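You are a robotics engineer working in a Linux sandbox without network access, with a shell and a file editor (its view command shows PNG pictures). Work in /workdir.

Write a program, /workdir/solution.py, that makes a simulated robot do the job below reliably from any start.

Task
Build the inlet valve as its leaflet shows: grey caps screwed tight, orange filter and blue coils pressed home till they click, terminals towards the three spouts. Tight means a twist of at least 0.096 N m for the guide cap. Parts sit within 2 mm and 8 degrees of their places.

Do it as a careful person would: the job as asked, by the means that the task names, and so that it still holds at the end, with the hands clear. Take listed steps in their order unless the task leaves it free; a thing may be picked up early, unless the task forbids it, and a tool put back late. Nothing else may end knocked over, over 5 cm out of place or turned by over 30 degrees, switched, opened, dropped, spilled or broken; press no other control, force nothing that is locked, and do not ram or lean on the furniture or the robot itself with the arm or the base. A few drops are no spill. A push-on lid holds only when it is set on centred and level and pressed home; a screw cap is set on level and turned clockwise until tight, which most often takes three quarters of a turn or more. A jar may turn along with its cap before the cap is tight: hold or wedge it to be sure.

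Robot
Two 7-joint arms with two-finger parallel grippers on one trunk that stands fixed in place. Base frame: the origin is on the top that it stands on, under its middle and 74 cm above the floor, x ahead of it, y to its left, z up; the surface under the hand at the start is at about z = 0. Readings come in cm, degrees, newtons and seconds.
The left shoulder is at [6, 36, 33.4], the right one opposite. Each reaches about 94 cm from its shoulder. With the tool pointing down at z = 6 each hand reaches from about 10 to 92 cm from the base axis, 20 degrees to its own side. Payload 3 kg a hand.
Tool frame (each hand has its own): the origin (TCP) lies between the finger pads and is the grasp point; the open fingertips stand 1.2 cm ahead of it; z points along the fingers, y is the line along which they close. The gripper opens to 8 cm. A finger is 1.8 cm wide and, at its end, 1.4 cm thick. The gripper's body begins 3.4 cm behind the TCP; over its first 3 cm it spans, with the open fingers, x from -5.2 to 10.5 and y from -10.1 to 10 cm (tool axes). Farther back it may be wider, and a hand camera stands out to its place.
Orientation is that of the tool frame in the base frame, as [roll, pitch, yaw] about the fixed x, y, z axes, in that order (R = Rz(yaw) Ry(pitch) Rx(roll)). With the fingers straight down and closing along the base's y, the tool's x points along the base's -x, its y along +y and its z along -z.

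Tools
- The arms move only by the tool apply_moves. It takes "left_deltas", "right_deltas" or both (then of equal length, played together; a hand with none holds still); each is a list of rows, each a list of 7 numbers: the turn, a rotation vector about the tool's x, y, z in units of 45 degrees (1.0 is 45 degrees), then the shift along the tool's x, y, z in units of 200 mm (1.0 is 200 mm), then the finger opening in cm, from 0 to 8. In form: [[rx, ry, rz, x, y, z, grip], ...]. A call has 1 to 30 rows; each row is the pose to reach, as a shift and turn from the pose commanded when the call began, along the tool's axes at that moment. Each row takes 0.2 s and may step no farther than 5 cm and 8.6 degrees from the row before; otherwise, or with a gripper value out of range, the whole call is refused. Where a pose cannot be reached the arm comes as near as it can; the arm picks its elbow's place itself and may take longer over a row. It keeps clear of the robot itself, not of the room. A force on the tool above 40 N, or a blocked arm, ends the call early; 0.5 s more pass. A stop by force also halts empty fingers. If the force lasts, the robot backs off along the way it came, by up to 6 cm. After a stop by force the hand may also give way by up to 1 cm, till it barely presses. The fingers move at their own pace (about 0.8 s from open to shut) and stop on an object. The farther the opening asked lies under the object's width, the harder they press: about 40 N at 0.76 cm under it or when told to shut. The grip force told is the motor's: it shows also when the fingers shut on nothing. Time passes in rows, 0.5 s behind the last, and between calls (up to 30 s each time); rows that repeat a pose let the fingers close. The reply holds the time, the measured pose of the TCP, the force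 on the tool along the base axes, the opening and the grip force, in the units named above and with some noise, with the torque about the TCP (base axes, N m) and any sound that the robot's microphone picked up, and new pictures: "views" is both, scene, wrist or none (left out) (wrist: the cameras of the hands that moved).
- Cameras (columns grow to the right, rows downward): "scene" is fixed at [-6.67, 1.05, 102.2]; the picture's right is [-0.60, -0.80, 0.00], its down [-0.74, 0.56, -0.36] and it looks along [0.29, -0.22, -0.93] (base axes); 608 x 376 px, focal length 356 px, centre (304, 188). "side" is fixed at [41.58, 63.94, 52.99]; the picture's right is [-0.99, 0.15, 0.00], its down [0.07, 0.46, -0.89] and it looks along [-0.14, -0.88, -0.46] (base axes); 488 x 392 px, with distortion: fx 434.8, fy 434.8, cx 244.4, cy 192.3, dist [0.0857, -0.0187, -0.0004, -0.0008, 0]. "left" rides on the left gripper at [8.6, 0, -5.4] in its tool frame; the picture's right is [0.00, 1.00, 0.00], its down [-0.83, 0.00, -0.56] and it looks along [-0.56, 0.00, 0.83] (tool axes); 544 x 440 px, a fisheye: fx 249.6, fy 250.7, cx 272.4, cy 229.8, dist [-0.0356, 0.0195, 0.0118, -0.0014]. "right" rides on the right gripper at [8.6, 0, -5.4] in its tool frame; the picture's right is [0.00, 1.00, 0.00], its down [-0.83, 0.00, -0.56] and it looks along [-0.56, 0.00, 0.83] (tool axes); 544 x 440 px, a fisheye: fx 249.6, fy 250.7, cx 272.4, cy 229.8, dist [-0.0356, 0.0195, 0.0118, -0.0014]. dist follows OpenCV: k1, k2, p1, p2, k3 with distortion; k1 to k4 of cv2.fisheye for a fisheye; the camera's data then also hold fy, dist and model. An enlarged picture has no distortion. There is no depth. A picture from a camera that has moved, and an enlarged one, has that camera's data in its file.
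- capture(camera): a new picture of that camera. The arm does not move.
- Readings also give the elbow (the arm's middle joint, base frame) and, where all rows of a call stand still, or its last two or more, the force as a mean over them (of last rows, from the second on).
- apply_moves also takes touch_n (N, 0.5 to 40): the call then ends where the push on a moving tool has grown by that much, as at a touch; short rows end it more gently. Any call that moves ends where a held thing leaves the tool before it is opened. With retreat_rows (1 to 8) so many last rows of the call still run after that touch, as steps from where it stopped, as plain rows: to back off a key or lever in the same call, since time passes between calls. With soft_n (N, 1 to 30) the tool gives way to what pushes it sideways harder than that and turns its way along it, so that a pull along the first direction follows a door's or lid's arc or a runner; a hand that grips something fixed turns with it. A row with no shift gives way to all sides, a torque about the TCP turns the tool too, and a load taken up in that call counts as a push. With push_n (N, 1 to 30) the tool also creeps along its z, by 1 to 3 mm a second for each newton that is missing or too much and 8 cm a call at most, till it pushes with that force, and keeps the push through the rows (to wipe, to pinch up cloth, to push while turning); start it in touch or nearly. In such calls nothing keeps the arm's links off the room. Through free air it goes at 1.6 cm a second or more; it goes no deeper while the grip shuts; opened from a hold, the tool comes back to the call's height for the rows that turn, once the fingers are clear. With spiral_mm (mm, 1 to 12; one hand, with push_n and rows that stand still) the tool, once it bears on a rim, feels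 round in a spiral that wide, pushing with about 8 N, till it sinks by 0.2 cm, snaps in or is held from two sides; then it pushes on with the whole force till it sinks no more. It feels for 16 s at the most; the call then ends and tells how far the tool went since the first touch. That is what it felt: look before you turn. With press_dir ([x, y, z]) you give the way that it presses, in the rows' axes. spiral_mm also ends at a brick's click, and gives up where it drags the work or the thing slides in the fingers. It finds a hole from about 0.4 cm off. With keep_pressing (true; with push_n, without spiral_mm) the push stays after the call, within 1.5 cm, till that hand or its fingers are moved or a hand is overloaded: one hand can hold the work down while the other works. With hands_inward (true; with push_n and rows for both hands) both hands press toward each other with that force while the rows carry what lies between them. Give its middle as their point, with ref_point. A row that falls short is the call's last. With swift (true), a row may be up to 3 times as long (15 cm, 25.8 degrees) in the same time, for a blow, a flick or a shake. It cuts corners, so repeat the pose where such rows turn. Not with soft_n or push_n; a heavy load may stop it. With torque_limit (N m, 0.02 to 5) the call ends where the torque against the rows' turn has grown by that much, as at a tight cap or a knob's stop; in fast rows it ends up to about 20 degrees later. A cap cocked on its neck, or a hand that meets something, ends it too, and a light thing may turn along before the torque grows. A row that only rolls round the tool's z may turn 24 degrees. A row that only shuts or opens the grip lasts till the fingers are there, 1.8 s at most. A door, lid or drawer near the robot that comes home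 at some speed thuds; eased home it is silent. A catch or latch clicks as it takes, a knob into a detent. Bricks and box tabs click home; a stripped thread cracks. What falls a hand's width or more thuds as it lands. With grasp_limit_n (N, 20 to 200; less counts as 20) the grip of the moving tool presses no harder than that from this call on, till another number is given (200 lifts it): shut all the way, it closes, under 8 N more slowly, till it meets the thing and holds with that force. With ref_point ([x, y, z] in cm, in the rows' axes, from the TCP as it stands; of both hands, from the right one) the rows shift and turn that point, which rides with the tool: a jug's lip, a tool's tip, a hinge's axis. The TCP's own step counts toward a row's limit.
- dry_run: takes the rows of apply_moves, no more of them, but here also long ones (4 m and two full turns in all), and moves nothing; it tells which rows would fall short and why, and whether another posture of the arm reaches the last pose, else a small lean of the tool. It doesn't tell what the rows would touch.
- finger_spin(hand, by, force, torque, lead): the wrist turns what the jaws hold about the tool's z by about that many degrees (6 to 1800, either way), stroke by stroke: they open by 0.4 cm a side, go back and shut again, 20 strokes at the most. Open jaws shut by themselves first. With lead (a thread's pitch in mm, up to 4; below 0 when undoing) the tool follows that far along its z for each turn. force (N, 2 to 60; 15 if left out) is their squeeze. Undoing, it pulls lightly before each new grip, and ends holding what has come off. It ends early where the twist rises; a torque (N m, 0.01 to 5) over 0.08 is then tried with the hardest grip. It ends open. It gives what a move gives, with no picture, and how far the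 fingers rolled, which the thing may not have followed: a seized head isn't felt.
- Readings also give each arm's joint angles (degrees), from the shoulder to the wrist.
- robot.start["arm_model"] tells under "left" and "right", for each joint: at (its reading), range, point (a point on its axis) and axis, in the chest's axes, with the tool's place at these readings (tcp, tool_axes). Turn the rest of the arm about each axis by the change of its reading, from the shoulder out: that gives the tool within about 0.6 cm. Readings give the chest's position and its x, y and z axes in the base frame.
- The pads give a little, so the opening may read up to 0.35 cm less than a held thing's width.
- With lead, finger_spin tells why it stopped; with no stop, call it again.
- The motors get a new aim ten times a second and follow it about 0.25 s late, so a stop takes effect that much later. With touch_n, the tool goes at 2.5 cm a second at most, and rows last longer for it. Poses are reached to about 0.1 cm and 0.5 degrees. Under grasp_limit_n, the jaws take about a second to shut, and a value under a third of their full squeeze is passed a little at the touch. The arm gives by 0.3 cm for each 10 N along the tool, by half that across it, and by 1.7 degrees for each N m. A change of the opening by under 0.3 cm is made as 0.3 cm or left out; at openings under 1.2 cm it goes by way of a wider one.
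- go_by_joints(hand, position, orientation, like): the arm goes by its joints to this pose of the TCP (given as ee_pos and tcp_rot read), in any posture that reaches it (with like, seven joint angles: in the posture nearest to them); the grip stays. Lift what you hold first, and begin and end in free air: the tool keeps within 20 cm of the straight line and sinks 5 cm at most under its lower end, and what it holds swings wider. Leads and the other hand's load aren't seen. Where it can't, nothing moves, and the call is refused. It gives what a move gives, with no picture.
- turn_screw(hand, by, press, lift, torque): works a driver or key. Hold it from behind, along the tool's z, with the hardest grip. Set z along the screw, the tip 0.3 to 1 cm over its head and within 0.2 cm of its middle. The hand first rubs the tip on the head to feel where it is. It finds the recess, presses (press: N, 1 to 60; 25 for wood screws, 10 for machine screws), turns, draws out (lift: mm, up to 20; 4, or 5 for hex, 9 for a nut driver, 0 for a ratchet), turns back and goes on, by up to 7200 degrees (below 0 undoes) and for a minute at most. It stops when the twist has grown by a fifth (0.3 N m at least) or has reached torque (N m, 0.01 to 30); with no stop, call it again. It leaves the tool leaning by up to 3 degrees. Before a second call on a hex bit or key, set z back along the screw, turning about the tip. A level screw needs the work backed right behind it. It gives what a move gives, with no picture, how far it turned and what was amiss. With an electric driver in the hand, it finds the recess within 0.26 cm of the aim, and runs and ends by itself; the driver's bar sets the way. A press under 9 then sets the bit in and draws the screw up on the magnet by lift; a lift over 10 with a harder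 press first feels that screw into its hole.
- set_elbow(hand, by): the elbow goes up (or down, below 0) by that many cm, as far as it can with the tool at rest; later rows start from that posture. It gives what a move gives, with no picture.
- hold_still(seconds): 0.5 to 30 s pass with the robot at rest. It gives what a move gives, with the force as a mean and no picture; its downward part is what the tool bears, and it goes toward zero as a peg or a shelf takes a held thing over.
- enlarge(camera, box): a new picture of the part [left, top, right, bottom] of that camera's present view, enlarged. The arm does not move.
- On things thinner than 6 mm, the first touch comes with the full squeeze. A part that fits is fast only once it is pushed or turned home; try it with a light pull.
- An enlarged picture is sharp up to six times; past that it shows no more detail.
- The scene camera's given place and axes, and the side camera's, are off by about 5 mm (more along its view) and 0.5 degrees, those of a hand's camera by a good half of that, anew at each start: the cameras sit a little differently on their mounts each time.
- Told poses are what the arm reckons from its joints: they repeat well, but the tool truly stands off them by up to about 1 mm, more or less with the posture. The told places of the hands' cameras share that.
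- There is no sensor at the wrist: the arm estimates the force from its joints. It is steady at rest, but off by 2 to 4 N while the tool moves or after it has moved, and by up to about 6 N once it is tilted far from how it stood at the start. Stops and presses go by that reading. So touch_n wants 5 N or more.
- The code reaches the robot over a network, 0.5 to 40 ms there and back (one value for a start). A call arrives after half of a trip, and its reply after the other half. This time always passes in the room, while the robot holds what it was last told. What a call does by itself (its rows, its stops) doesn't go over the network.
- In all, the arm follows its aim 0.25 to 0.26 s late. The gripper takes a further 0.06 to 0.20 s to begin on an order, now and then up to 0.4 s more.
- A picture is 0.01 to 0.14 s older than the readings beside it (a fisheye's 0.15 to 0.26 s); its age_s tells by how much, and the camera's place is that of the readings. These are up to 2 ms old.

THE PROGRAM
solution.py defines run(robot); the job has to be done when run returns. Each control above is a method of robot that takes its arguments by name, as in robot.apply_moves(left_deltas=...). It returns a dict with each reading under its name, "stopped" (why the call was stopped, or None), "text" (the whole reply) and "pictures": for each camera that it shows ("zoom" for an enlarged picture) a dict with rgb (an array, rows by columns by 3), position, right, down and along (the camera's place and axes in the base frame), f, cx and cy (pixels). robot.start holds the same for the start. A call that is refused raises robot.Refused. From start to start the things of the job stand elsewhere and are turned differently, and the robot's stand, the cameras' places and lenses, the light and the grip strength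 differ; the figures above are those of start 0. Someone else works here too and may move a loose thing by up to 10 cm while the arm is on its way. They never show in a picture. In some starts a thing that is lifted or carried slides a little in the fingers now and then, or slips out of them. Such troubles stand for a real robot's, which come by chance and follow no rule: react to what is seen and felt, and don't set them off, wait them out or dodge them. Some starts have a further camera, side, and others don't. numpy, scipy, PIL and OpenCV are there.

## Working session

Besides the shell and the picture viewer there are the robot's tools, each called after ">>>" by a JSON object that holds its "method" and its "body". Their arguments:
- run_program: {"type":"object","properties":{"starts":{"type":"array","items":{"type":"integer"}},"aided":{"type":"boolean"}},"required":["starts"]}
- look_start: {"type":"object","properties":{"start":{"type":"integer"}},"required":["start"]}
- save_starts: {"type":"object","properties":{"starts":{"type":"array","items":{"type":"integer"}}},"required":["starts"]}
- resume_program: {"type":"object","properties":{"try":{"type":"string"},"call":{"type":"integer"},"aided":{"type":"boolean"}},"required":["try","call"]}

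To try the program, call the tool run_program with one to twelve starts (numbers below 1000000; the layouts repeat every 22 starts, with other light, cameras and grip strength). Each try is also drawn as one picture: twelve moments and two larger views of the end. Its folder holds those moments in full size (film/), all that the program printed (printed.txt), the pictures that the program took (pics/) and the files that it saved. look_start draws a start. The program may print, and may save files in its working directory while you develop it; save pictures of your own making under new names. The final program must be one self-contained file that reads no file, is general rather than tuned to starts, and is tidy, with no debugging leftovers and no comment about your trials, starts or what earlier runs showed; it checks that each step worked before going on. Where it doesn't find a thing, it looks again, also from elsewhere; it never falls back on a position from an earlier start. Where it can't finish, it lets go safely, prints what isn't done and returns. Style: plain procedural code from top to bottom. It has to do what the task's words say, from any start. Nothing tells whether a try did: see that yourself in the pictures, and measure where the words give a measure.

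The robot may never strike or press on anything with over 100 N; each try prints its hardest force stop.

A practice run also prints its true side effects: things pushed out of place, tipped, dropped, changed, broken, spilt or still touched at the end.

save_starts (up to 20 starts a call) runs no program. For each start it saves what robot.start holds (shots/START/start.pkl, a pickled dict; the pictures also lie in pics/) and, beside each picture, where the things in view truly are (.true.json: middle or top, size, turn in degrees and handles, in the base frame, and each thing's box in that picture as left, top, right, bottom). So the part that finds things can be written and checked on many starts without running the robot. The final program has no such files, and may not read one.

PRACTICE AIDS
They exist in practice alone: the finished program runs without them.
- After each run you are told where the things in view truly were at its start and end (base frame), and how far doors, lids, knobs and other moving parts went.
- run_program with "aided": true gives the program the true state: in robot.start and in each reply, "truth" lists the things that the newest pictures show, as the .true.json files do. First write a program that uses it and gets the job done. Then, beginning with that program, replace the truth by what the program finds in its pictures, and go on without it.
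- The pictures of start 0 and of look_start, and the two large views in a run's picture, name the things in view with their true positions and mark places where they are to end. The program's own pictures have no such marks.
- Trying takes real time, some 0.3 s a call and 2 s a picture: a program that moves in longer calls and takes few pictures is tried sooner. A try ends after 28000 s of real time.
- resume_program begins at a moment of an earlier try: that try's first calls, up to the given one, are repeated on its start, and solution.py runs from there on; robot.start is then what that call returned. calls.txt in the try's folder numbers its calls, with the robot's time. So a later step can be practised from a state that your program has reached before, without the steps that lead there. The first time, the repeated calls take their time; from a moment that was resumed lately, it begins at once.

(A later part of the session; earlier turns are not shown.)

```bash
cd /workdir; cat src/a_geometry.py src/b_motion.py
```

```text
"""Builds the inlet valve: filter, diaphragms, plungers, guide caps, coils.

Lengths are in cm and angles in degrees. A pose is a 4 x 4 matrix in the base frame. A thing is a
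dict with its kind and its pose; its own frame has the origin in the middle of its underside and z
along its axis. The program maps the bench with the hand cameras, finds each part, stands it up
where that is needed, carries it to the valve, feels it into place and looks at the result.
"""
import heapq
from functools import lru_cache
from itertools import islice, product

import cv2
import numpy as np
from numpy.linalg import inv, norm
from scipy import ndimage
from scipy.sparse.csgraph import dijkstra
from scipy.spatial.distance import cdist
from scipy.spatial.transform import Rotation

# ---------------------------------------------------------------- the robot

HANDS = ("left", "right")
SHOULDER = {"left": np.array([6.0, 36.0, 33.4]), "right": np.array([6.0, -36.0, 33.4])}
MIRROR = {"left": -1.0, "right": 1.0}
LIMITS = np.array([[-164, 164], [-99, 99], [-164, 164], [6, 174], [-164, 164], [-33, 179], [-209, 119]], float)
LINK_OFFSET = (0, 0, 0, 8.25, -8.25, 0, 8.8)
LINK_LENGTH = (0, 0, 31.6, 0, 38.4, 0, 0)
LINK_TWIST = (0, -1, 1, 1, -1, 1, 1)
TOOL_LENGTH = 20.7
CAMERA = np.array([8.6, 0.0, -5.4])  # in the tool frame
CAMERA_SLANT = 34.3  # of its view to the fingers
PARKED = np.array([0.0, -25.0, 0.0, 100.0, 0.0, 90.0, 0.0])

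# Balls that cover an arm: link, centre in the link's frame, radius. The hand's come last.
ARM_BALLS = [
    (0, 0, -7, 0, 6), (0, 0, -3, 0, 6), (0, 0, 0, -11, 6), (0, 0, 0, -17, 6),
    (1, 0, 0, 3, 6), (1, 0, 0, 7, 7), (1, 0, -11, 0, 6), (1, 0, -17, 0, 6),
    (2, 0, 0, -5, 6), (2, 0, 0, -10, 6), (2, 8.25, 6, 0, 6), (2, 8.25, 2, 0, 6),
    (3, 0, 0, 2, 6), (3, 0, 0, 6, 6), (3, -8.25, 10, 0, 6), (3, -7, 5.5, 0, 6),
    (4, 0, 0, -22, 6), (4, 0, 5, -18, 5), (4, 0, 8, -13, 4), (4, 0, 9, -7, 4), (4, 0, 4.5, 0, 5.5),
    (4, 0, 8, 0, 5), (5, 0, 0, -0.5, 5.2), (5, 8.8, 3.5, 0, 4.8), (5, 8.8, -1.5, 0, 4.8),
    (6, 0, 0, -13.5, 4.7), (6, 0, 5.5, -12.5, 3.2), (6, 0, -5.5, -12.5, 3.2)]
HAND_BALLS = [(6, 0, y, z, 3.1) for y in (-7.5, -3.75, 0, 3.75, 7.5) for z in (-5.7, -8.2)] + [
    (6, -3.2, 0, -7.5, 2.8), (6, 8.9, 0, -6.5, 2.1), (6, 5, 0, -8.5, 1.5),
    (6, 0, -4.5, -1, 2.4), (6, 0, 4.5, -1, 2.4), (6, 0, 0, 1.1, 2.3)]
BALLS = np.array(ARM_BALLS + HAND_BALLS, float)
BALL_LINK = BALLS[:, 0].astype(int)
OF_HAND = np.arange(len(BALLS)) >= len(ARM_BALLS)
BALL_PAIRS = np.array([(first, second) for first, second in product(range(len(BALLS)), repeat=2)
                       if BALL_LINK[second] - BALL_LINK[first] >= (3 if first == 5 else 4) or first < 19 and OF_HAND[second]]).T

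# ---------------------------------------------------------------- shapes

# A solid is an upright prism: centre x, y, half sides x, y, corner radius, bore radius, foot, top, colour.
# A ROUGH one only stands for the room that something takes up: its edges are not looked for.
PLAIN, GREY, DARK, LIGHT, ORANGE, BLUE, WOOD, BENCH, ROUGH = range(9)


def drum(radius, foot, top, colour=PLAIN, bore=0.0, x=0.0, y=0.0):
    return x, y, 0, 0, radius, bore, foot, top, colour


def block(xs, ys, zs, colour=PLAIN, corner=0.0, bore=0.0):
    return (np.mean(xs), np.mean(ys), np.ptp(xs) / 2 - corner, np.ptp(ys) / 2 - corner, corner, bore,
            min(zs), max(zs), colour)


SEATS = (5.2, 0.0, -5.2)
INLET = 5.6
SHAPES = {kind: np.array(solids, float) for kind, solids in {
    "filter": [drum(0.95, 0, 1.3), drum(1.2, 1.3, 1.5, ORANGE),
               block((-0.75, 0.75), (-0.2, 0.2), (1.5, 2.8), ORANGE)],
    "diaphragm": [drum(1.2, 0, 0.3, DARK), drum(0.6, 0.3, 1.3, LIGHT, bore=0.42)],
    "plunger": [drum(0.35, 0, 2.6), drum(0.235, 2.6, 3.2)],
    "cap": [drum(1.79, 0, 0.95, GREY, bore=1.5), drum(1.79, 0.95, 1.2, GREY), drum(1.1, 1.2, 1.8, GREY),
            drum(0.575, 1.8, 4.65, GREY)],
    "coil": [block((-0.75, 0.75), (-1.62, 1.62), (0, 2.8), LIGHT, bore=0.6),
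             block((-1.4, 1.4), (-1.5, 1.5), (0.12, 2.68), BLUE, corner=0.3, bore=0.6),
             block((1.4, 1.9), (-1.1, 1.1), (1.2, 2.37), BLUE),
             block((1.9, 2.8), (0.23, 0.87), (1.76, 1.84)), block((1.9, 2.8), (-0.87, -0.23), (1.76, 1.84))],
    "rack": [block((-6, 6), (-1.6, 1.6), (0, 1.0), WOOD)],
    "valve": [block((-5.1, 7.93), (-10.82, 10.82), (0, 1.02), LIGHT),
              block((-0.72, 0.72), (-8, 8), (1, 2.51)), block((0, INLET - 1.1), (-0.72, 0.72), (1, 2.51)),
              drum(1.33, 1, 4.34, bore=1.0, x=INLET)]
    + [block((-1, 1), (8 * side, 10.6 * side), (1, 2.9), ROUGH) for side in (-1, 1)]
    + [solid for y in SEATS for solid in (
        drum(1.7, 1, 2.9, y=y), drum(1.43, 2.9, 3.58, bore=1.23, y=y), drum(0.36, 3.12, 3.13, DARK, y=y),
        block((-4.3, -1.5), (y - 0.55, y + 0.55), (1.3, 2.5), ROUGH))],
    "stand": [block((-11, 7.5), (-4.5, 4.5), (0, 12), corner=2)]
    + [solid for y in (-36, 36) for solid in (
        drum(7.4, 0, 4, x=6, y=y), drum(0, 6.7, 14, x=6, y=y),
        block((-10, 5), (y - 9.8, y + 9.8), (0, 3), corner=1),
        block((-9, 5), (y - 7.5, y + 7.5), (3, 12), corner=3))],
}.items()}
STAND_MARGINS = np.array([2.0] + [1.0, 10.15, 1.0, 1.5] * 2)  # that the robot keeps from the solids of its stand
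CAMERA_POLE = np.array([[0.0, 0.0, 10.0], [-20.0, 0.0, 85.0]])


def hand_solids(opening):
    """The gripper in its tool frame; the two fingertips come first."""
    half = opening / 2
    fingers = [block((-x, x), (side * (half + inner), side * (half + outer)), zs)
               for x, inner, outer, zs in ((0.88, 0, 1.45, (-0.55, 1.2)), (0.95, 0.75, 2.05, (-1.4, -0.55)),
                                           (1.05, 0.75, 2.65, (-3.4, -1.4))) for side in (-1, 1)]
    return np.array(fingers + [block((-2.6, 2.6), (-10.2, 10.2), (-10.3, -3.4), corner=1),
                               block((-5.2, -2.6), (-2.5, 2.5), (-10, -4.6)),
                               block((7.2, 9.7), (-1.3, 1.3), (-7.8, -5.2)),
                               block((9.7, 10.6), (-1.3, 1.3), (-7.8, -6.2)),
                               block((2.6, 6.8), (-0.6, 0.6), (-10.3, -6))])


# ---------------------------------------------------------------- what is known at present

X, Y, Z = np.eye(3)
robot = None
now = {}  # the latest readings
asked = {}  # the opening asked of each hand
refused = {hand: [] for hand in HANDS}  # postures that the robot would not go to or on from
unfinished = []  # the goals that a hand has set out for without getting its work there done
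heard = []  # the sounds that the microphone has picked up
held = {}  # the part that a hand holds, with its pose in the tool frame
lenses = {}  # a first picture of each hand's camera, for its data
mount = {}  # how far each hand's camera sits off its told place
bench_tint = {}  # the colour of the bench in each hand's camera
things = []  # the valve, the rack and the parts that lie about or are fitted
bench = {}  # the map: the walls, and whatever else stands on the bench
usable = []  # the hands whose cameras are calibrated; the first one builds the valve


class Trouble(Exception):
    """A step that did not work out and may be tried again."""


# ---------------------------------------------------------------- geometry

def dot(a, b):
    return (a * b).sum(-1)


def unit(v):
    return v / (norm(v, axis=-1, keepdims=True) + 1e-12)


def angle_between(a, b):
    return np.degrees(np.arccos(np.clip(dot(unit(a), unit(b)), -1, 1)))


def heading(direction):
    return np.degrees(np.arctan2(direction[1], direction[0]))


def pose(place=(0, 0, 0), axes=np.eye(3)):
    result = np.eye(4)
    result[:3, :3], result[:3, 3] = axes, place
    return result


def turn(axis, degrees):
    return pose(axes=Rotation.from_rotvec(axis * degrees, degrees=True).as_matrix())


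def spin_of(change):
    return Rotation.from_matrix(change[:3, :3]).as_rotvec(degrees=True)


def carry(frame, points):
    return np.asarray(points) @ frame[:3, :3].T + frame[:3, 3]


def raised(frame, height):
    return pose(height * Z) @ frame


def pointing_down(yaw, lean=0.0):
    """The tool's attitude with its camera towards yaw; a lean above zero lowers the camera."""
    return turn(Z, yaw) @ turn(X, 180) @ turn(Y, -lean)


def distances(solids, points):
    """The signed distance of each point to each solid."""
    off = points[..., None, :2] - solids[:, :2]
    out = np.abs(off) - solids[:, 2:4]
    ox, oy = out[..., 0], out[..., 1]
    side = np.hypot(np.maximum(ox, 0), np.maximum(oy, 0)) + np.minimum(np.maximum(ox, oy), 0) - solids[:, 4]
    side = np.where(solids[:, 5] > 0, np.maximum(side, solids[:, 5] - np.hypot(off[..., 0], off[..., 1])), side)
    up = np.maximum(solids[:, 6] - points[..., None, 2], points[..., None, 2] - solids[:, 7])
    return np.hypot(np.maximum(side, 0), np.maximum(up, 0)) + np.minimum(np.maximum(side, up), 0)


def edges_of(solids, spacing):
    """Points along the edges of solids, each with the edge's direction."""
    rows = []
    for x, y, hx, hy, radius, bore, foot, top, _ in solids:
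        rim = []
        for r, ax, ay in ((radius, hx, hy), (bore, 0, 0)):
            count = 4 * int(np.ceil(np.pi * r / 2 / spacing))
            for a in (np.arange(count) + 0.5) * 2 * np.pi / max(count, 1):
                c, s = np.cos(a), np.sin(a)
                rim.append((r * c + ax * np.sign(c), r * s + ay * np.sign(s), -s, c))
        for side in (-1, 1):
            rim += [(t, side * (hy + radius), 1, 0) for t in spread(-hx, hx, spacing)]
            rim += [(side * (hx + radius), t, 0, 1) for t in spread(-hy, hy, spacing)]
        rows += [(x + u, y + v, z, du, dv, 0) for u, v, du, dv in rim for z in (foot, top)]
        if radius == 0:
            rows += [(x + u, y + v, z, 0, 0, 1) for u in (-hx, hx) for v in (-hy, hy)
                     for z in spread(foot, top, spacing)]
    return np.array(rows)


def spread(low, high, spacing):
    count = int(np.ceil((high - low) / spacing))
    return low + (np.arange(count) + 0.5) * (high - low) / max(count, 1)


def corners_of(solids):
    return np.array([(x + u * (hx + 0.7 * r), y + v * (hy + 0.7 * r), z) for x, y, hx, hy, r, _, foot, top, _ in solids
                     for u in (-1, 1) for v in (-1, 1) for z in (foot, top)])


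HULLS = {kind: np.vstack([edges_of(solids, 0.5)[:, :3], corners_of(solids)]) for kind, solids in SHAPES.items()}
MIDDLES = {kind: (hull.min(0) + hull.max(0)) / 2 for kind, hull in HULLS.items()}
HALVES = {kind: np.ptp(hull, axis=0) / 2 for kind, hull in HULLS.items()}
RADII = {kind: norm(hull - MIDDLES[kind], axis=1).max() for kind, hull in HULLS.items()}


def middle(thing):
    return carry(thing["pose"], MIDDLES[thing["kind"]])


def resting(kind, attitude, place, floor=0.0):
    """The pose of a part in this attitude that touches the floor, its middle over place."""
    centre = carry(attitude, MIDDLES[kind])
    return pose((place[0] - centre[0], place[1] - centre[1], floor - carry(attitude, HULLS[kind])[:, 2].min())) @ attitude


def tilt_of(thing):
    return angle_between(thing["pose"][:3, 2], Z)


# ---------------------------------------------------------------- kinematics

LINKS = np.array([pose(offset * X) @ turn(X, 90 * twist) @ pose(length * Z)
                  for offset, twist, length in zip(LINK_OFFSET, LINK_TWIST, LINK_LENGTH)])


def joint_signs(hand):
    m = MIRROR[hand]
    return np.array([m, 1, m, -1, m, -1, m])


def link_frames(hand, joints):
    """Axes and origins of the seven links for each posture; the last is the tool's."""
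    angles = np.radians(np.atleast_2d(joints) * joint_signs(hand) + [0, 0, 0, 0, 0, 180, 180])
    turns = np.zeros((len(angles), 7, 4, 4)) + np.eye(4)
    turns[..., 0, 0] = turns[..., 1, 1] = np.cos(angles)
    turns[..., 1, 0], turns[..., 0, 1] = np.sin(angles), -np.sin(angles)
    frames = LINKS @ turns
    for j in range(1, 7):
        frames[:, j] = frames[:, j - 1] @ frames[:, j]
    frames[:, 6, :, 3] += TOOL_LENGTH * frames[:, 6, :, 2]
    return frames[..., :3, :3], frames[..., :3, 3] + SHOULDER[hand]


def tool_at(hand, joints):
    axes, origins = link_frames(hand, joints)
    return pose(origins[0, 6], axes[0, 6])


def postures(hand, goal):
    """The postures that reach a pose, for all settings of the last joint in steps."""
    last = np.tile(np.arange(LIMITS[6, 0] + 2, LIMITS[6, 1], 5.0), 4)
    wrist_side = np.repeat([1, 1, -1, -1], len(last) // 4)
    shoulder_side = np.repeat([1, -1, 1, -1], len(last) // 4)
    t7 = np.radians(MIRROR[hand] * last + 180)[:, None]
    x6, y6 = np.cos(t7) * goal[:3, 0] - np.sin(t7) * goal[:3, 1], -goal[:3, 2]
    span = goal[:3, 3] + TOOL_LENGTH * y6 - LINK_OFFSET[6] * x6 - SHOULDER[hand]
    length = norm(span, axis=1)
    upper, fore = np.hypot(LINK_LENGTH[2], LINK_OFFSET[3]), np.hypot(LINK_LENGTH[4], LINK_OFFSET[3])
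    upper_bend, fore_bend = np.arctan2(LINK_OFFSET[3], LINK_LENGTH[2]), np.arctan2(LINK_OFFSET[3], LINK_LENGTH[4])
    with np.errstate(invalid="ignore"):
        t4 = np.arccos((upper ** 2 + fore ** 2 - length ** 2) / (2 * upper * fore)) - np.pi - upper_bend - fore_bend
        beta = np.arccos((fore ** 2 + length ** 2 - upper ** 2) / (2 * fore * length)) + fore_bend
        dx, dy = dot(span, x6), dot(span, y6)
        t6 = np.pi / 2 - np.arctan2(dy, dx) - wrist_side * np.arccos(length * np.cos(beta) / np.hypot(dx, dy))
    s6, c6, s4, c4 = (f(t)[:, None] for t in (t6, t4) for f in (np.sin, np.cos))
    z5, x5 = s6 * x6 + c6 * y6, c6 * x6 - s6 * y6
    x4 = -unit(span - dot(span, z5)[:, None] * z5)
    z4 = np.cross(x4, z5)
    z3, x3 = s4 * x4 + c4 * z5, c4 * x4 - s4 * z5
    angles = np.stack([np.arctan2(shoulder_side * z3[:, 1], shoulder_side * z3[:, 0]),
                       shoulder_side * np.arccos(np.clip(z3[:, 2], -1, 1)),
                       np.arctan2(-shoulder_side * z4[:, 2], -shoulder_side * x3[:, 2]), t4,
                       np.arctan2(-dot(x5, z4), dot(x5, x4)), t6 - np.pi, t7[:, 0]], 1)
    joints = (np.degrees(angles) * joint_signs(hand) + 180) % 360 - 180
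    joints[:, 6] = last
    return joints[leeway(joints) > 0]


def leeway(joints):
    """How far the tightest joint is from the end of its range."""
    return np.minimum(joints - LIMITS[:, 0], LIMITS[:, 1] - joints).min(-1)


def jacobians(hand, axes, origins):
    """How the tool moves for each joint; a radian of its turn counts as 20 cm."""
    spins = axes[..., 2] * joint_signs(hand)[:, None]
    return np.concatenate([np.cross(spins, origins[:, 6:] - origins), 20 * spins], -1)


def follow(hand, joints, goal):
    """Where postures end when the tool goes straight to a pose nearby, and how far each falls short."""
    for _ in range(4):
        axes, origins = link_frames(hand, joints)
        spin = np.cross(axes[:, 6].transpose(0, 2, 1), goal[:3, :3].T).sum(1) / 2
        short = np.hstack([goal[:3, 3] - origins[:, 6], 20 * spin])
        rates = jacobians(hand, axes, origins)
        step = rates @ np.linalg.solve(rates.transpose(0, 2, 1) @ rates + 0.5 * np.eye(6), short[..., None])
< truncated lines 318-370 >
...nd = np.minimum(free_space(centres) - 1.0 * ~OF_HAND, centres[..., 2]), np.full(pole.shape, 30.0)
    low = (centres[..., 2] < 24) & (BALL_LINK >= 2)
    near = distances(np.vstack([SHAPES["stand"]] + drums), centres[low])
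    stand[low] = (near[:, :len(STAND_MARGINS)] - STAND_MARGINS).min(-1) + 0.9
    room[low] = np.minimum(room[low], near[:, len(STAND_MARGINS):].min(-1, initial=np.inf))
    unlike = np.abs((np.atleast_2d(joints)[:, None] - np.reshape(refused[hand], (-1, 7))) / (4, 4, 4, 4, 4, 4, 20))
    arm = (BALL_LINK >= 2) & ~OF_HAND
    gaps = [own, partner.min(-1).reshape(pole.shape) - radii, pole - radii, (stand - radii)[:, arm], (room - radii)[:, arm],
            unlike.max(-1) - 2, (stand - radii)[:, OF_HAND], (room - radii)[:, OF_HAND]]
    return np.column_stack([gap.min(1, initial=30) for gap in gaps])


def top_of(thing):
    return (HULLS[thing["kind"]] @ thing["pose"][2, :3]).max() + thing["pose"][2, 3]


@lru_cache(maxsize=None)
def hand_model(opening):
    """The gripper's solids, its body with a margin, and points on their edges."""
    solids = hand_solids(opening)
    solids[6:, 2:4] += 0.25
    solids[6:, 6:8] += (-0.25, 0.25)
    return solids, np.vstack([edges_of(solids[:6], 0.6)[:, :3], corners_of(solids), edges_of(solids[6:], 1.2)[:, :3]])


def gap_between(solids, points, frame, thing):
    """How near a body, given by solids and points in its own frame, comes to a thing; 2 cm at the most."""
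    kind = thing["kind"]
    change = inv(thing["pose"]) @ frame
    local = carry(change, points)
    near = local[(np.abs(local - MIDDLES[kind]) < HALVES[kind] + 2).all(1)]
    back = carry(inv(change), HULLS[kind])
    back = back[((back > points.min(0) - 2) & (back < points.max(0) + 2)).all(1)]
    return min(distances(SHAPES[kind], near).min(initial=2), distances(solids, back).min(initial=2))


def stand_gap(points):
    return (distances(SHAPES["stand"], points) - STAND_MARGINS).min()


def hand_gap(frame, opening, obstacles):
    """How near the gripper comes to the room and to these things on its way down to a pose."""
    solids, points = hand_model(round(opening, 1))
    placed = carry(frame, points)
    if placed[:, 2].min() < 0.1:
        return -1.0
    gap = min(free_space(placed).min() - 0.3, 2 * stand_gap(placed))
    for thing in obstacles:
        if gap > 0 and norm(middle(thing) - frame[:3, 3]) < RADII[thing["kind"]] + 15:
            gap = min([gap] + [gap_between(solids, points, raised(frame, up), thing) for up in (0, 1)])
    return gap


# ---------------------------------------------------------------- planning the arm's way

def steps_between(start, goal, shift, degrees):
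    """Poses along the straight way, each within a shift and a turn of the one before."""
    move, spin = goal[:3, 3] - start[:3, 3], spin_of(inv(start) @ goal)
    count = int(max(1, np.ceil(norm(move) / shift), np.ceil(norm(spin) / degrees)))
    return [pose(move * k / count) @ start @ turn(spin, k / count) for k in range(1, count + 1)]


def glided(hand, joints, start, goal):
    """Where postures end after a glide from one pose to another, and which of them get there."""
    good = np.ones(len(joints), bool)
    for frame in steps_between(start, goal, 8, 25):
        joints, short = follow(hand, joints, frame)
        good &= (short < 0.05) & (leeway(joints) > 1.5)
    return joints, good


def reach(hand, way):
    """The cost and the posture in which to begin a pass along straight lines through these poses.

    The hand's own room at poses down among the things is left to a closer check.
    """
    joints = postures(hand, way[0])
    joints = joints[leeway(joints) > 3]
    passed = [joints[::1 + len(joints) // 30]]
    for start, goal in zip(way, way[1:]):
        joints, good = glided(hand, passed[-1], start, goal)
        passed = [joints[good] for joints in passed + [joints]]
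    if not len(passed[0]):
        return np.inf, None
    passed = np.array(passed)
    gaps = np.array([arm_gaps(hand, joints, PARKED) for joints in passed])
    gaps[[False] + [frame[2, 3] < 8.5 for frame in way[1:]], :, -2:] = 30
    swing_gaps = gaps[0] - SWING_MARGINS
    agility = np.linalg.svd(jacobians(hand, *link_frames(hand, passed.reshape(-1, 7))), compute_uv=False)[:, -1]
    cost = (np.abs(passed[0] - joints_of(hand)).max(1) / 120 + 4 * (swing_gaps.min(1) < 0.6)
            + np.maximum(0, 5 - np.minimum(gaps.min(0), swing_gaps)[:, :-2].min(1)) ** 2 / 5
            + np.maximum(0, 15 - leeway(passed).min(0)) ** 2 / 60
            + np.maximum(0, 7 - agility.reshape(len(passed), -1).min(0)) ** 2 / 5)
    cost[gaps.min((0, 2)) < 0.6] = np.inf
    return cost.min(), passed[0, cost.argmin()]


def change_cost(hand):
    """The cost of having to park the other arm first."""
    return 1.5 if np.abs(joints_of(other(hand)) - PARKED).max() > 8 else 0.0


def repeat_cost(act):
    """The cost of an act for being like those that did not work."""
    return 4 * sum((np.abs(act["goal"] - goal) < (0.3, 0.3, 0.3, 1.5)).all() for goal in unfinished) if "goal" in act else 0


def cheapest(acts, *checks):
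    """The act that costs about the least. Each check adds its cost, and is made only where it may matter."""
    queue = sorted((act["cost"] + change_cost(act["hand"]) + repeat_cost(act), 0, number * 0.618 % 1, number)
                   for number, act in enumerate(acts))
    best, worth_trying = None, np.inf
    while queue and queue[0][0] < worth_trying:
        cost, passed, order, number = heapq.heappop(queue)
        more = checks[passed](acts[number])
        acts[number]["cost"] += more
        worth_trying -= 0.05 if passed else 0
        if passed + 1 < len(checks):
            heapq.heappush(queue, (cost + more - 0.5, passed + 1, order, number))
        elif cost + more < np.inf and (best is None or cost + more < best[0]):
            best = cost + more, acts[number]
            worth_trying = min(worth_trying, cost + more - 0.5)


def add_way(act, ways):
    """Gives an act the best of these ways, each with its cost, and the posture to begin it in."""
    least, ends = np.inf, postures(act["hand"], ways[0][1][-1])
    if len(ends) and (arm_gaps(act["hand"], ends, PARKED)[:, :-2].min(1) > 0.3).any():
        for cost, way in sorted(ways, key=lambda choice: choice[0]):
            more, posture = reach(act["hand"], way) if cost + 2 < least else (np.inf, None)
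            if cost + more < least:
                least = cost + more
                act.update(way=way, posture=posture)
    return least


def add_descent(act):
    """Plans the way down to a goal on the bench; near a shoulder the hand may have to glide in from outside."""
    goal = act["goal"]
    outward = min(((goal[:3, 3] - shoulder) * (1, 1, 0) for shoulder in SHOULDER.values()), key=norm)
    ways = [((HOVER - height) / 3, [raised(goal, height - goal[2, 3]), goal]) for height in (*HOVERS, 9)]
    if norm(outward) < 30:
        ways += [(cost + 1.5, [pose(9 * unit(outward)) @ way[0], *way]) for cost, way in ways]
        ways += [(4, [pose(far * unit(outward) + 2 * Z) @ raised(goal, 5), raised(goal, 5), goal]) for far in (3, 6)]
        ways += [(4, [raised(goal, 4.5), goal])]
    if norm(outward) < 24:
        opening = act.get("opening", 4)
        if "part" in act and goal[2, 2] > -0.9 and all(hand_gap(goal @ pose(-far * Z), opening, things) > 0.1 for far in (1.5, 3, 5)):
            ways += [(4, [goal @ pose(-far * Z), goal]) for far in (7, 10)]
        points = hand_model(round(opening, 1))[1]
        ways = [(cost, way) for cost, way in ways if all(
            stand_gap(carry(frame, points)) > 0.05 for leg in zip(way, way[1:]) for frame in steps_between(*leg, 2, 30))]
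    return add_way(act, ways) if ways else np.inf


def add_sighting(act):
    """Plans the way down to a goal on the valve, by a pose from which the camera sees the target steeply."""
    goal, ways = act["goal"], []
    for height in HOVERS:
        over = raised(goal, height - goal[2, 3])
        sight = act["target"] - carry(over, CAMERA)
        for slant in np.radians([6, 18, 31]):
            ray = goal[:3, :3] @ (-np.sin(slant), 0, np.cos(slant))
            way = [pose(sight - ray * sight[2] / ray[2]) @ over, over, goal] + act.get("after", [])
            ways.append((2 * slant + (HOVER - height) / 4, way))
    return add_way(act, ways)


def joint_line(start, goal):
    return np.linspace(start, goal, int(np.abs(goal - start).max() / 3) + 2)


def route(hand, goal, margin):
    """Postures through which the arm can swing from where it is to the goal posture, or None."""
    ends, resting_arm = np.array([joints_of(hand), goal]), joints_of(other(hand))
    end_gaps = arm_gaps(hand, ends, resting_arm)

    def clear(joints):
        away = np.abs(joints[:, None] - ends).max(-1)
        wanted = np.minimum(margin + SWING_MARGINS, (end_gaps - 0.3 + 0.05 * away[..., None]).min(1))
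        return (arm_gaps(hand, joints, resting_arm) >= wanted).all(1) & ((leeway(joints) > 3) | (away.min(1) < 9))

    if clear(joint_line(*ends)).all():
        return [goal]
    stops = [PARKED[None], (PARKED + ends) / 2]
    for joints in ends[:, None]:
        for _ in range(5):
            joints = follow(hand, joints, raised(tool_at(hand, joints), 7))[0]
            stops.append(joints)
    stops = np.vstack(stops)
    chance = np.random.default_rng()
    for scatter in (20, 45):
        share = chance.random((200, 1))
        mixed = share * chance.choice(stops, 200) + (1 - share) * chance.choice(stops, 200)
        stops = np.vstack([stops, np.clip(mixed + chance.normal(0, scatter, mixed.shape), *(LIMITS + (8, -8)).T)])
    stops = np.vstack([ends, stops[clear(stops)]])
    cost = np.abs(stops[:, None] - stops).max(-1) + norm(stops[:, None] - stops, axis=-1) / 2 + 30
    checked = set()
    for _ in range(1500):
        towards = dijkstra(cost, indices=1, return_predecessors=True)[1]
        if towards[0] < 0:
            break
        path = [0]
        while path[-1] != 1:
            path.append(towards[path[-1]])
        for leg in zip(path, path[1:]):
            if leg not in checked and not clear(joint_line(*stops[list(leg)])).all():
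                cost[leg] = cost[leg[::-1]] = 0
                break
            checked.add(leg)
        else:
            return [*stops[path[1:-1]], goal]
    return None


def short_legs(hand, start, goal):
    """Splits a swing into legs on which the tool neither strays far from the straight line nor sinks.

    High up the robot may end a leg in a posture of its own choice, so that the legs are kept very short there.
    """
    places = link_frames(hand, joint_line(start, goal))[1][:, 6]
    stray = norm(places - np.linspace(places[0], places[-1], len(places)), axis=1).max()
    sure = places[-1, 2] < 42 or np.abs(goal - start)[:6].max() < 11 or goal is PARKED
    if sure and stray < 15 and places[:, 2].min() > min(places[0, 2], places[-1, 2]) - 3:
        return [goal]
    half = (start + goal) / 2
    return short_legs(hand, start, half) + short_legs(hand, half, goal)


# ---------------------------------------------------------------- moving

def command(name, **arguments):
    try:
        reply = getattr(robot, name)(**arguments)
    except robot.Refused as refusal:
        raise Trouble(f"{name} was refused: {refusal}")
    now.update(reply, settled=name in ("hold_still", "capture", "enlarge"))
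    heard.extend(line for line in reply["text"].splitlines() if line.startswith("heard"))
    return reply


def rows_for(hand, frames):
    changes = [inv(tool(hand)) @ frame for frame in frames]
    return {hand + "_deltas": [[*map(float, spin_of(change) / 45), *map(float, change[:3, 3] / 20), float(asked[hand])]
                               for change in changes]}


def glide(hand, goal, pace=3.0, **options):
    """Takes the tool straight to a pose, pace cm a row."""
    pace = max(pace, norm(goal[:3, 3] - tool(hand)[:3, 3]) / 29)
    reply = command("apply_moves", **rows_for(hand, steps_between(tool(hand), goal, pace, 8)), **options)
    if not reply["stopped"] and norm(goal[:3, 3] - tool(hand)[:3, 3]) > 0.8:
        refused[hand].extend([joints_of(hand), follow(hand, joints_of(hand)[None], goal)[0][0]])
        raise Trouble(f"the {hand} hand does not get to where it should")
    return reply


def move(hand, goal, **options):
    """A glide that is to meet nothing."""
    if glide(hand, goal, **options)["stopped"]:
        raise Trouble(f"the {hand} hand was {now['stopped']}")


def lower(hand, goal):
    """A glide down among the things, which ends at a light touch."""
    move(hand, goal, pace=1.0, touch_n=8)


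def stand(hand, rows, **options):
    """Rows that keep the pose, for the fingers or for a push."""
    return command("apply_moves", **rows_for(hand, [tool(hand)] * rows), **options)


def set_opening(hand, opening, **options):
    asked[hand] = opening
    return stand(hand, 1, **options)


def rise(hand, height):
    if tool(hand)[2, 3] < height - 0.5:
        move(hand, raised(tool(hand), height - tool(hand)[2, 3]))


def go_by_joints(hand, joints):
    frame = tool_at(hand, joints)
    angles = Rotation.from_matrix(frame[:3, :3]).as_euler("xyz", degrees=True)
    return command("go_by_joints", hand=hand, position=frame[:3, 3].tolist(), orientation=angles.tolist(),
                   like=joints.tolist())


def swing_leg(hand, start, stop):
    """Goes from one posture to the next, by halves or by a glide if need be; tells whether it kept to the plan."""
    try:
        stopped = go_by_joints(hand, stop)["stopped"]
    except Trouble:
        if np.abs(stop - start).max() > 15:
            return swing_leg(hand, start, (start + stop) / 2) and swing_leg(hand, (start + stop) / 2, stop)
        refused[hand].append(stop)
        stopped = glide(hand, tool_at(hand, stop))["stopped"]
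    if stopped:
        refused[hand].append(joints_of(hand))
        go_by_joints(hand, start)
        raise Trouble(f"the {hand} arm was {stopped}")
    return norm(balls_at(hand, stop) - balls_at(hand, joints_of(hand)), axis=-1).max() < 8


def swing(hand, goal):
    """Takes the arm to a posture by its joints."""
    for _ in range(4):
        if np.abs(joints_of(hand) - goal).max() < 1:
            return
        stops = route(hand, goal, 2.5) or route(hand, goal, 1.2) or route(hand, goal, 0.5)
        if stops is None:
            break
        stops = [end for leg in zip([joints_of(hand)] + stops, stops) for end in short_legs(hand, *leg)]
        if all(swing_leg(hand, *leg) for leg in zip([joints_of(hand)] + stops, stops)):
            return
    if goal is not PARKED:
        refused[hand].append(goal)
    raise Trouble(f"the {hand} arm finds no way to the posture planned")


def travel(hand, goal):
    """Parks the other arm and takes this one to a posture."""
    if change_cost(hand):
        swing(other(hand), PARKED)
    swing(hand, goal)
```

```bash
cd /workdir; tail -n 16 src/a_geometry.py; head -n 42 src/b_motion.py; cat src/c_camera.py src/d_vision.py
```

```text
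        joints = joints + np.degrees(np.clip(step[..., 0], -0.3, 0.3))
    return joints, norm(short, axis=1)


def tool(hand):
    return pose(now[hand + "_ee_pos"], Rotation.from_euler("xyz", now[hand + "_tcp_rot"], degrees=True).as_matrix())


def joints_of(hand):
    return np.array(now[hand + "_joint angles"], float)


def other(hand):
    return HANDS[1 - HANDS.index(hand)]




# ---------------------------------------------------------------- clearance

MAP_CORNER = np.array([-15.0, -100.0, 0.0])
MAP_CELLS = (106, 150, 45)  # of 1 cm each
TALLEST = 28  # what is taken to stand wherever the bench top has not been seen
HOVER = 14.0  # the height of the TCP between two steps
HOVERS = (HOVER, 12.0)  # the lower one is for where the wrist can't bend enough
SWING_MARGINS = np.array([2, 5.2, 0, 2.1, 0, 0, 2.1, 0])  # by how much a swing needs wider gaps than a glide


def free_space(points):
    """How far points are from the walls and from the foreign things on the bench."""
    cells = np.moveaxis(points - MAP_CORNER, -1, 0)
    mapped = ndimage.map_coordinates(bench["distance"], cells, order=1, mode="nearest")
    return np.minimum(mapped, np.minimum(points[..., 1] - bench["side wall"], bench["far wall"] - points[..., 0]))


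def balls_at(hand, joints):
    """The centres of an arm's balls for each posture; the left arm is the right one's mirror image."""
    axes, origins = link_frames("right", joints)
    return (origins[:, BALL_LINK] + np.einsum("nkij,kj->nki", axes[:, BALL_LINK], BALLS[:, 1:4])) * (1, MIRROR[hand], 1)


def arm_gaps(hand, joints, other_joints):
    """For each posture: the arm's gaps to itself, to the other arm, to the camera pole, to the stand, to the
    room and to the postures that were refused, then the hand's gaps to the stand and to the room."""
    centres, radii = balls_at(hand, joints), BALLS[:, 4]
    first, second = BALL_PAIRS
    own = norm(centres[:, first] - centres[:, second], axis=-1) - radii[first] - radii[second]
    partner = cdist(centres.reshape(-1, 3), balls_at(other(hand), other_joints)[0]) - radii - 0.8
    pole = CAMERA_POLE[1] - CAMERA_POLE[0]
    along = np.clip(dot(centres - CAMERA_POLE[0], pole) / dot(pole, pole), 0, 1)
    pole = norm(centres - CAMERA_POLE[0] - along[..., None] * pole, axis=-1) - 5.5
    drums = [drum(RADII[thing["kind"]], 0, top_of(thing), PLAIN, 0, *middle(thing)[:2]) for thing in things]
    room, stand = np.minimum(free_space(centres) - 1.0 * ~OF_HAND, centres[..., 2]), np.full(pole.shape, 30.0)
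    low = (centres[..., 2] < 24) & (BALL_LINK >= 2)
    near = distances(np.vstack([SHAPES["stand"]] + drums), centres[low])
    stand[low] = (near[:, :len(STAND_MARGINS)] - STAND_MARGINS).min(-1) + 0.9
    room[low] = np.minimum(room[low], near[:, len(STAND_MARGINS):].min(-1, initial=np.inf))
    unlike = np.abs((np.atleast_2d(joints)[:, None] - np.reshape(refused[hand], (-1, 7))) / (4, 4, 4, 4, 4, 4, 20))


# ---------------------------------------------------------------- cameras

def view_of(picture, hand):
    """A hand camera's picture with the pose at which the camera is told to be."""
    told = pose(picture["position"], np.column_stack([picture[axis] for axis in ("right", "down", "along")]))
    return dict(picture, hand=hand, told=told, tool=tool(hand), opening=now[hand + "_opening"])


def camera_of(view):
    return view["told"] @ mount[view["hand"]]


def pixels(view, points, camera=None):
    """Where points of the base frame show in a picture."""
    camera = camera_of(view) if camera is None else camera
    local = (points - camera[:3, 3]) @ camera[:3, :3]
    if view.get("model") == "fisheye":
        angle = np.minimum(np.arctan2(np.hypot(local[..., :1], local[..., 1:2]), local[..., 2:]), 1.5)
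        flat = unit(local[..., :2]) * angle * np.polyval([*view["dist"][::-1], 1], angle ** 2)
    else:
        flat = local[..., :2] / np.maximum(local[..., 2:], 0.1)
    return flat * (view["f"], view.get("fy", view["f"])) + (view["cx"], view["cy"])


def sample(image, places):
    """The image's values at a grid of pixel places, zero outside of it."""
    if not places.size:
        return np.zeros(places.shape[:2] + image.shape[2:])
    return cv2.remap(image, places.astype(np.float32), None, cv2.INTER_LINEAR)


def let_settle():
    """Waits till a picture shows the arm at rest."""
    if not now["settled"]:
        command("hold_still", seconds=0.5)


def wide_view(hand):
    let_settle()
    view = view_of(command("capture", camera=hand)["pictures"][hand], hand)
    if hand not in bench_tint:
        learn_bench_tint(view)
    return view


def close_view(hand, point, radius):
    """An enlarged picture of what lies within a radius of a point."""
    let_settle()
    lens = lenses[hand]
    camera = tool(hand) @ inv(lens["tool"]) @ lens["told"] @ mount[hand]
    half = lens["f"] * np.arctan(radius / norm(point - camera[:3, 3]))
    size = np.array(lens["rgb"].shape[1::-1]) - 1.0
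    centre = np.clip(pixels(lens, point, camera), half, size - half)
    return view_of(command("enlarge", camera=hand, box=[*map(float, centre - half), *map(float, centre + half)])
                   ["pictures"]["zoom"], hand)


# ---------------------------------------------------------------- colours and edges

def tints(view):
    """For each pixel its brightness, how green and how warm it is, all as logarithms."""
    red, green, blue = np.moveaxis(np.log(cv2.GaussianBlur(view["rgb"].astype(np.float32), (0, 0), 1.2) + 4), -1, 0)
    return green, green - (red + blue) / 2, (red - blue) / 2


def learn_bench_tint(view):
    """Takes the green of the bench from a wide view, with the grey gripper at its lower edge for comparison."""
    bright, green, warm = tints(view)
    rows, columns = bright.shape
    gripper = np.s_[rows - 25:rows - 5, columns // 2 - 50:columns // 2 + 50]
    chosen = (green > np.median(green[gripper]) + 0.05) & (np.abs(warm - np.median(warm[gripper])) < 0.2) & (bright > 3.4)
    bench_tint[view["hand"]] = np.median(green[chosen]), np.median(warm[chosen])


def above(values, limit, softness):
    return 0.5 + 0.5 * np.tanh((values - limit) / softness)


def colour_map(view, colour):
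    """How much each pixel looks like a colour; PLAIN is anything but the bench."""
    if "colours" not in view:
        bright, green, warm = tints(view)
        warm = warm - bench_tint[view["hand"]][1]
        green = green - bench_tint[view["hand"]][0] - 0.1 * warm
        blue, reddish = above(-warm, 0.17, 0.05), above(warm, 0.26, 0.04)
        pale = (1 - blue) * (1 - reddish)
        top = pale * above(-np.abs(green - 0.02), -0.07, 0.02) * above(bright, 3.0, 0.2)
        share = cv2.blur(top, (91, 91)) + 1e-3
        bright = bright - (cv2.blur(top * bright, (91, 91)) + 1e-3 * np.median(bright)) / share
        orange = reddish * above(-green, 0.14, 0.05)
        light = above(bright, 0.4, 0.15)
        maps = [1 - top, (pale - top) * (1 - light), (1 - top) * above(-bright, 0.35, 0.2),
                (pale - top) * above(bright, 0.15, 0.15), orange, blue, reddish - orange, top]
        view["colours"] = [(255 * layer).astype(np.uint8) for layer in maps]
    return view["colours"][colour] / np.float32(255)


def slopes(view, scale, blur):
    """The picture's gradients across and down, for brightness and tint."""
    small = cv2.resize(view["rgb"].astype(np.float32), None, fx=scale, fy=scale, interpolation=cv2.INTER_AREA)
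    logs = np.log(cv2.GaussianBlur(small, (0, 0), blur) + 12)
    mean = logs.mean(-1, keepdims=True)
    mixed = mean + 2.5 * (logs - mean)
    return cv2.Sobel(mixed, -1, 1, 0, scale=1 / 8), cv2.Sobel(mixed, -1, 0, 1, scale=1 / 8)


def edge_maps(view, scale):
    """How plainly an edge passes near each pixel, for eight directions."""
    across, down = slopes(view, scale, 0.6)
    xx, xy, yy = dot(across, across), dot(across, down), dot(down, down)
    total = xx + yy + 2 * np.median(xx + yy) + 0.04 ** 2
    maps = [np.maximum((xx - yy) * np.cos(a) + 2 * xy * np.sin(a), 0) / total for a in np.arange(8) * np.pi / 4]
    return np.stack([cv2.GaussianBlur(layer.astype(np.float32) ** 2, (0, 0), 0.7) for layer in maps])


# ---------------------------------------------------------------- what a thing looks like

def hidden(points, eye, solids):
    """Which points the solids hide from the eye."""
    ways, gone = unit(eye - points), np.full(len(points), 0.04)
    covered, open_rays = np.zeros(len(points), bool), np.arange(len(points))
    for least_step in np.linspace(0.04, 0.35, 36):
        if not len(open_rays):
            break
        gaps = distances(solids, points[open_rays] + gone[open_rays, None] * ways[open_rays]).min(-1)
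        covered[open_rays] = gaps < -0.012
        gone[open_rays] += np.maximum(gaps, least_step)
        open_rays = open_rays[(gaps >= -0.012) & (gone[open_rays] < 12)]
    return covered


def outline(kind, eye, spacing):
    """The points and directions of the edges that are seen of a thing from a place in its own frame."""
    solids = SHAPES[kind][SHAPES[kind][:, 8] != ROUGH]
    rows = [edges_of(solids, spacing)]
    for x, y, hx, hy, radius, _, foot, top, _ in solids:
        away = np.hypot(eye[0] - x, eye[1] - y)
        if 0 < radius < away:
            for a in np.arctan2(eye[1] - y, eye[0] - x) + np.array([-1, 1]) * np.arccos(radius / away):
                c, s = np.cos(a), np.sin(a)
                rows.append([(x + radius * c + hx * np.sign(c), y + radius * s + hy * np.sign(s), z, 0, 0, 1)
                             for z in spread(foot, top, spacing)])
    rows = np.vstack(rows)
    rows = rows[np.abs(dot(rows[:, 3:], unit(eye - rows[:, :3]))) < 0.93]
    rows = rows[~hidden(rows[:, :3], eye, SHAPES[kind])]
    return rows[:, :3], rows[:, 3:]


@lru_cache(maxsize=1000)
def template(kind, eye):
    """A thing as seen from a place: its outline, and points of its faces and around it with their colours."""
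    eye, size = np.array(eye), RADII[kind]
    toward = unit(MIDDLES[kind] - eye)
    side = unit(np.cross(toward, (0.3, 0.5, 0.81)))
    grid = np.linspace(-1.3 * size, 1.3 * size, 22)
    plane = (MIDDLES[kind] + grid[:, None, None] * side + grid[:, None] * np.cross(toward, side)).reshape(-1, 3)
    ways = unit(plane - eye)
    points, nearest = plane - 1.3 * size * ways, np.full(len(plane), np.inf)
    for _ in range(20):
        gaps = distances(SHAPES[kind], points)
        nearest = np.minimum(nearest, gaps.min(1))
        points = points + ways * np.clip(gaps.min(1), 0, size)[:, None]
    face, ring = nearest < 0.03, (nearest > 0.08 * size) & (nearest < 0.3 * size)
    colours = np.concatenate([SHAPES[kind][gaps.argmin(1)[face], 8] % ROUGH, np.full(ring.sum(), BENCH)])
    weights = np.concatenate([np.full(face.sum(), 0.35 / face.sum()), np.full(ring.sum(), 0.25 / ring.sum())])
    return *outline(kind, eye, 0.12 * np.sqrt(size) + 0.02 * size), np.vstack([points[face], plane[ring]]), colours, weights


def attitudes_of(*rests):
    """For each tilt about y, roll about the thing's axis, range of yaw and handicap: the attitudes."""
    return [(turn(Z, yaw) @ turn(Y, tilt) @ turn(Z, roll), handicap)
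            for tilt, roll, yaws, handicap in rests for yaw in range(0, yaws, 10)]


RESTS = {"filter": attitudes_of((0, 0, 180, 0), (79, 90, 360, 0.05), (79, 0, 360, 0.05), (109, 0, 360, 0.05),
                                (127, 90, 360, 0.05)),
         "diaphragm": attitudes_of((0, 0, 1, 0), (121, 0, 360, 0.05), (180, 0, 1, 0.05)),
         "plunger": attitudes_of((0, 0, 1, 0.05), (90, 0, 360, 0.05)),
         "cap": attitudes_of((0, 0, 1, 0), (110.5, 0, 360, 0), (95, 0, 360, 0.02)),
         "coil": attitudes_of((0, 0, 360, 0), (90, 90, 360, 0.05), (90, -90, 360, 0.05), (90, 180, 360, 0.05)),
         "rack": [(turn(Z, yaw), 0) for yaw in range(-90, 90, 5)],
         "valve": [(turn(Z, yaw), 0) for yaw in range(0, 360, 4)]}


def normals_of(view, points, ways):
    """Where edge points show in a picture, and the directions across the edge there."""
    places = pixels(view, points)
    along = unit(pixels(view, points + 0.01 * ways) - places)
    return places, np.column_stack([along[:, 1], -along[:, 0]])


def search(view, kind, place, radius, floor=0.0):
    """The score and pose of the best match for a thing that rests within a radius of a place, at a floor's height."""
    eye = camera_of(view)[:3, 3]
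    place = np.array([place[0], place[1], floor + HALVES[kind].min()])
    rate = (pixels(view, place + np.array([X, Y])) - pixels(view, place)).T
    zoom = np.sqrt(abs(np.linalg.det(rate)))
    scale = min(1.0, round(16 / np.sqrt(RADII[kind]) / zoom, 1) or 0.1)
    half = int(radius * zoom * scale) + 1
    colours = [cv2.resize(colour_map(view, colour), None, fx=scale, fy=scale, interpolation=cv2.INTER_AREA)
               for colour in range(ROUGH)]
    padded = np.pad(np.vstack([colours, edge_maps(view, scale)]), [(0, 0)] + [(2 * half + 1, 2 * half + 1)] * 2)
    windows = np.lib.stride_tricks.sliding_window_view(padded, (2 * half + 1, 2 * half + 1), axis=(1, 2))
    best = -1.0, None
    for attitude, handicap in RESTS[kind]:
        frame = resting(kind, attitude, place, floor)
        towards = unit(carry(inv(frame), eye) - MIDDLES[kind])
        seen_from = MIDDLES[kind] + unit(np.round(towards * min(7, 14 / RADII[kind]))) * 2 ** (round(2 * np.log2(norm(eye - place))) / 2)
        points, ways, faces, colours, weights = template(kind, tuple(seen_from))
        places, normals = normals_of(view, carry(frame, points), ways @ frame[:3, :3].T)
        layers = np.concatenate([8 + np.round(np.arctan2(normals[:, 1], normals[:, 0]) * 8 / np.pi) % 8,
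                                 np.where((colours == BENCH) & (floor > 0), PLAIN, colours)])
        places = (np.vstack([places, pixels(view, carry(frame, faces))]) + 0.5) * scale + half + 1
        u, v = np.clip(places, 0, np.array(windows.shape[2:0:-1]) - 1).astype(int).T
        weights = np.concatenate([np.full(len(points), 0.6 / len(points)), weights]).astype(np.float32)
        scores = np.tensordot(weights, windows[layers.astype(int), v, u], 1) - handicap
        if scores.max() > best[0]:
            shift = (np.array(np.unravel_index(scores.argmax(), scores.shape))[::-1] - half) / scale
            best = scores.max(), pose((*np.linalg.solve(rate, shift), 0)) @ frame
    return best


# ---------------------------------------------------------------- fitting a thing to its edges

def edge_offsets(view, places, normals, width):
    """How far along each normal the likeliest edge lies, and how much it is trusted."""
    offsets = np.linspace(-2.5, 2.5, 41) * width
    along = np.column_stack([-normals[:, 1], normals[:, 0]])
    probes = places[:, None] + offsets[:, None] * normals[:, None]
    found = sum(sample(view["slopes"], probes + step * along[:, None]) for step in (-2, 0, 2)) / 3
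    across, down = found[..., :3], found[..., 3:]
    strength = norm(across * normals[:, None, :1] + down * normals[:, None, 1:], axis=-1)
    aslant = norm(across * along[:, None, :1] + down * along[:, None, 1:], axis=-1)
    before, here, after = strength[:, :-2], strength[:, 1:-1], strength[:, 2:]
    plain = (here > before) & (here >= after) & (here > 2 * aslant[:, 1:-1]) & (here > view["grain"])
    appeal = plain * np.sqrt(here) * np.exp(-0.5 * (offsets[1:-1] / width) ** 2)
    chosen = np.arange(len(places)), appeal.argmax(1)
    peak = 0.5 * (before - after)[chosen] / np.minimum((before - 2 * here + after)[chosen], -1e-9)
    trust = plain[chosen] * np.minimum(1, here[chosen] / (5 * view["grain"]))
    return offsets[1:-1][chosen[1]] + np.clip(peak, -1, 1) * width / 8, trust


def seen_edges(view, thing):
    """The edges of a thing that a picture shows, with the gripper and the things around it in the way."""
    eye, kind = camera_of(view)[:3, 3], thing["kind"]
    points, ways = outline(kind, carry(inv(thing["pose"]), eye), 0.07 * np.sqrt(RADII[kind]))
    placed = carry(thing["pose"], points)
    places = pixels(view, placed)
    shown = ((places > 3) & (places < np.array(view["rgb"].shape[1::-1]) - 4)).all(1)
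    covers = [(hand_solids(view["opening"])[:7], view["tool"])] + [
        (SHAPES[near["kind"]], near["pose"]) for near in things
        if near is not thing and norm(middle(near) - middle(thing)) < RADII[kind] + RADII[near["kind"]] + 2]
    for solids, frame in covers:
        shown[shown] = ~hidden(carry(inv(frame), placed[shown]), carry(inv(frame), eye), solids)
    return points[shown], ways[shown]


def small_change(values):
    return pose(values[:3]) @ turn(values[3:], 1)


def fit(views, thing, leeways, widths=(0.2, 0.12, 0.07, 0.04, 0.03), axes=np.eye(3), camera_leeways=(0,) * 6):
    """Moves a thing's pose onto its edges in the pictures and tells what share of them is then met.

    The leeways are how far it is likely to be off in shift and turn along the given axes. With camera
    leeways the mount of the camera is fitted too.
    """
    hand, pivot = views[0]["hand"], pose(middle(thing), axes)
    local, first_mount = inv(pivot) @ thing["pose"], mount[hand]
    sizes = np.array([*leeways, *camera_leeways], float)
    steps = 0.01 * np.diag(sizes)[sizes > 0]
    values = np.zeros(len(sizes))
    views = [dict(view, slopes=np.dstack(slopes(view, 1, 1.2))) for view in views]
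    views = [dict(view, grain=2 * np.median(norm(view["slopes"], axis=-1)) + 0.004) for view in views]

    def placed(trial):
        return pivot @ small_change(trial[:6]) @ local, first_mount @ small_change(trial[6:])

    for number, width in enumerate(widths):
        if number % 3 == 0:
            edges = [seen_edges(view, thing) for view in views]
        for _ in range(3):
            trials = [placed(values + step) for step in steps]
            rates, misses, trusts = [], [], []
            for view, (points, ways) in zip(views, edges):
                zoom = view["f"] / norm(pivot[:3, 3] - view["told"][:3, 3])
                band = max(width * zoom, 1.2)
                places, normals = normals_of(view, carry(thing["pose"], points), ways @ thing["pose"][:3, :3].T)
                offsets, trust = edge_offsets(view, places, normals, band)
                rates.append(np.transpose([dot(pixels(view, carry(frame, points), view["told"] @ lens) - places, normals)
                                           for frame, lens in trials]) / (0.01 * band))
                misses.append(offsets / band)
                trusts.append(trust)
            rates, misses, trusts = map(np.concatenate, (rates, misses, trusts))
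            weighted = rates.T * 0.3 * trusts / (1 + (misses / 0.7) ** 2)
            values = values + 100 * steps.T @ np.linalg.solve(weighted @ rates + np.eye(len(steps)),
                                                              weighted @ misses - values[sizes > 0] / sizes[sizes > 0])
            thing["pose"], mount[hand] = placed(values)
    return np.sum((trusts > 0) & (np.abs(misses) < 1.3)) / (len(misses) + 5)


def best_fit(view, thing, shifts, leeways, **options):
    """The share and the pose of the best of the fits that begin with the thing shifted so; the first is favoured."""
    first, results = thing["pose"], []
    for shift in shifts:
        thing["pose"] = pose(shift) @ first
        results.append((fit([view], thing, leeways, **options), thing["pose"]))
    thing["pose"] = first
    return max(results, key=lambda result: result[0] - 0.1 * norm(result[1][:3, 3] - first[:3, 3]))
```

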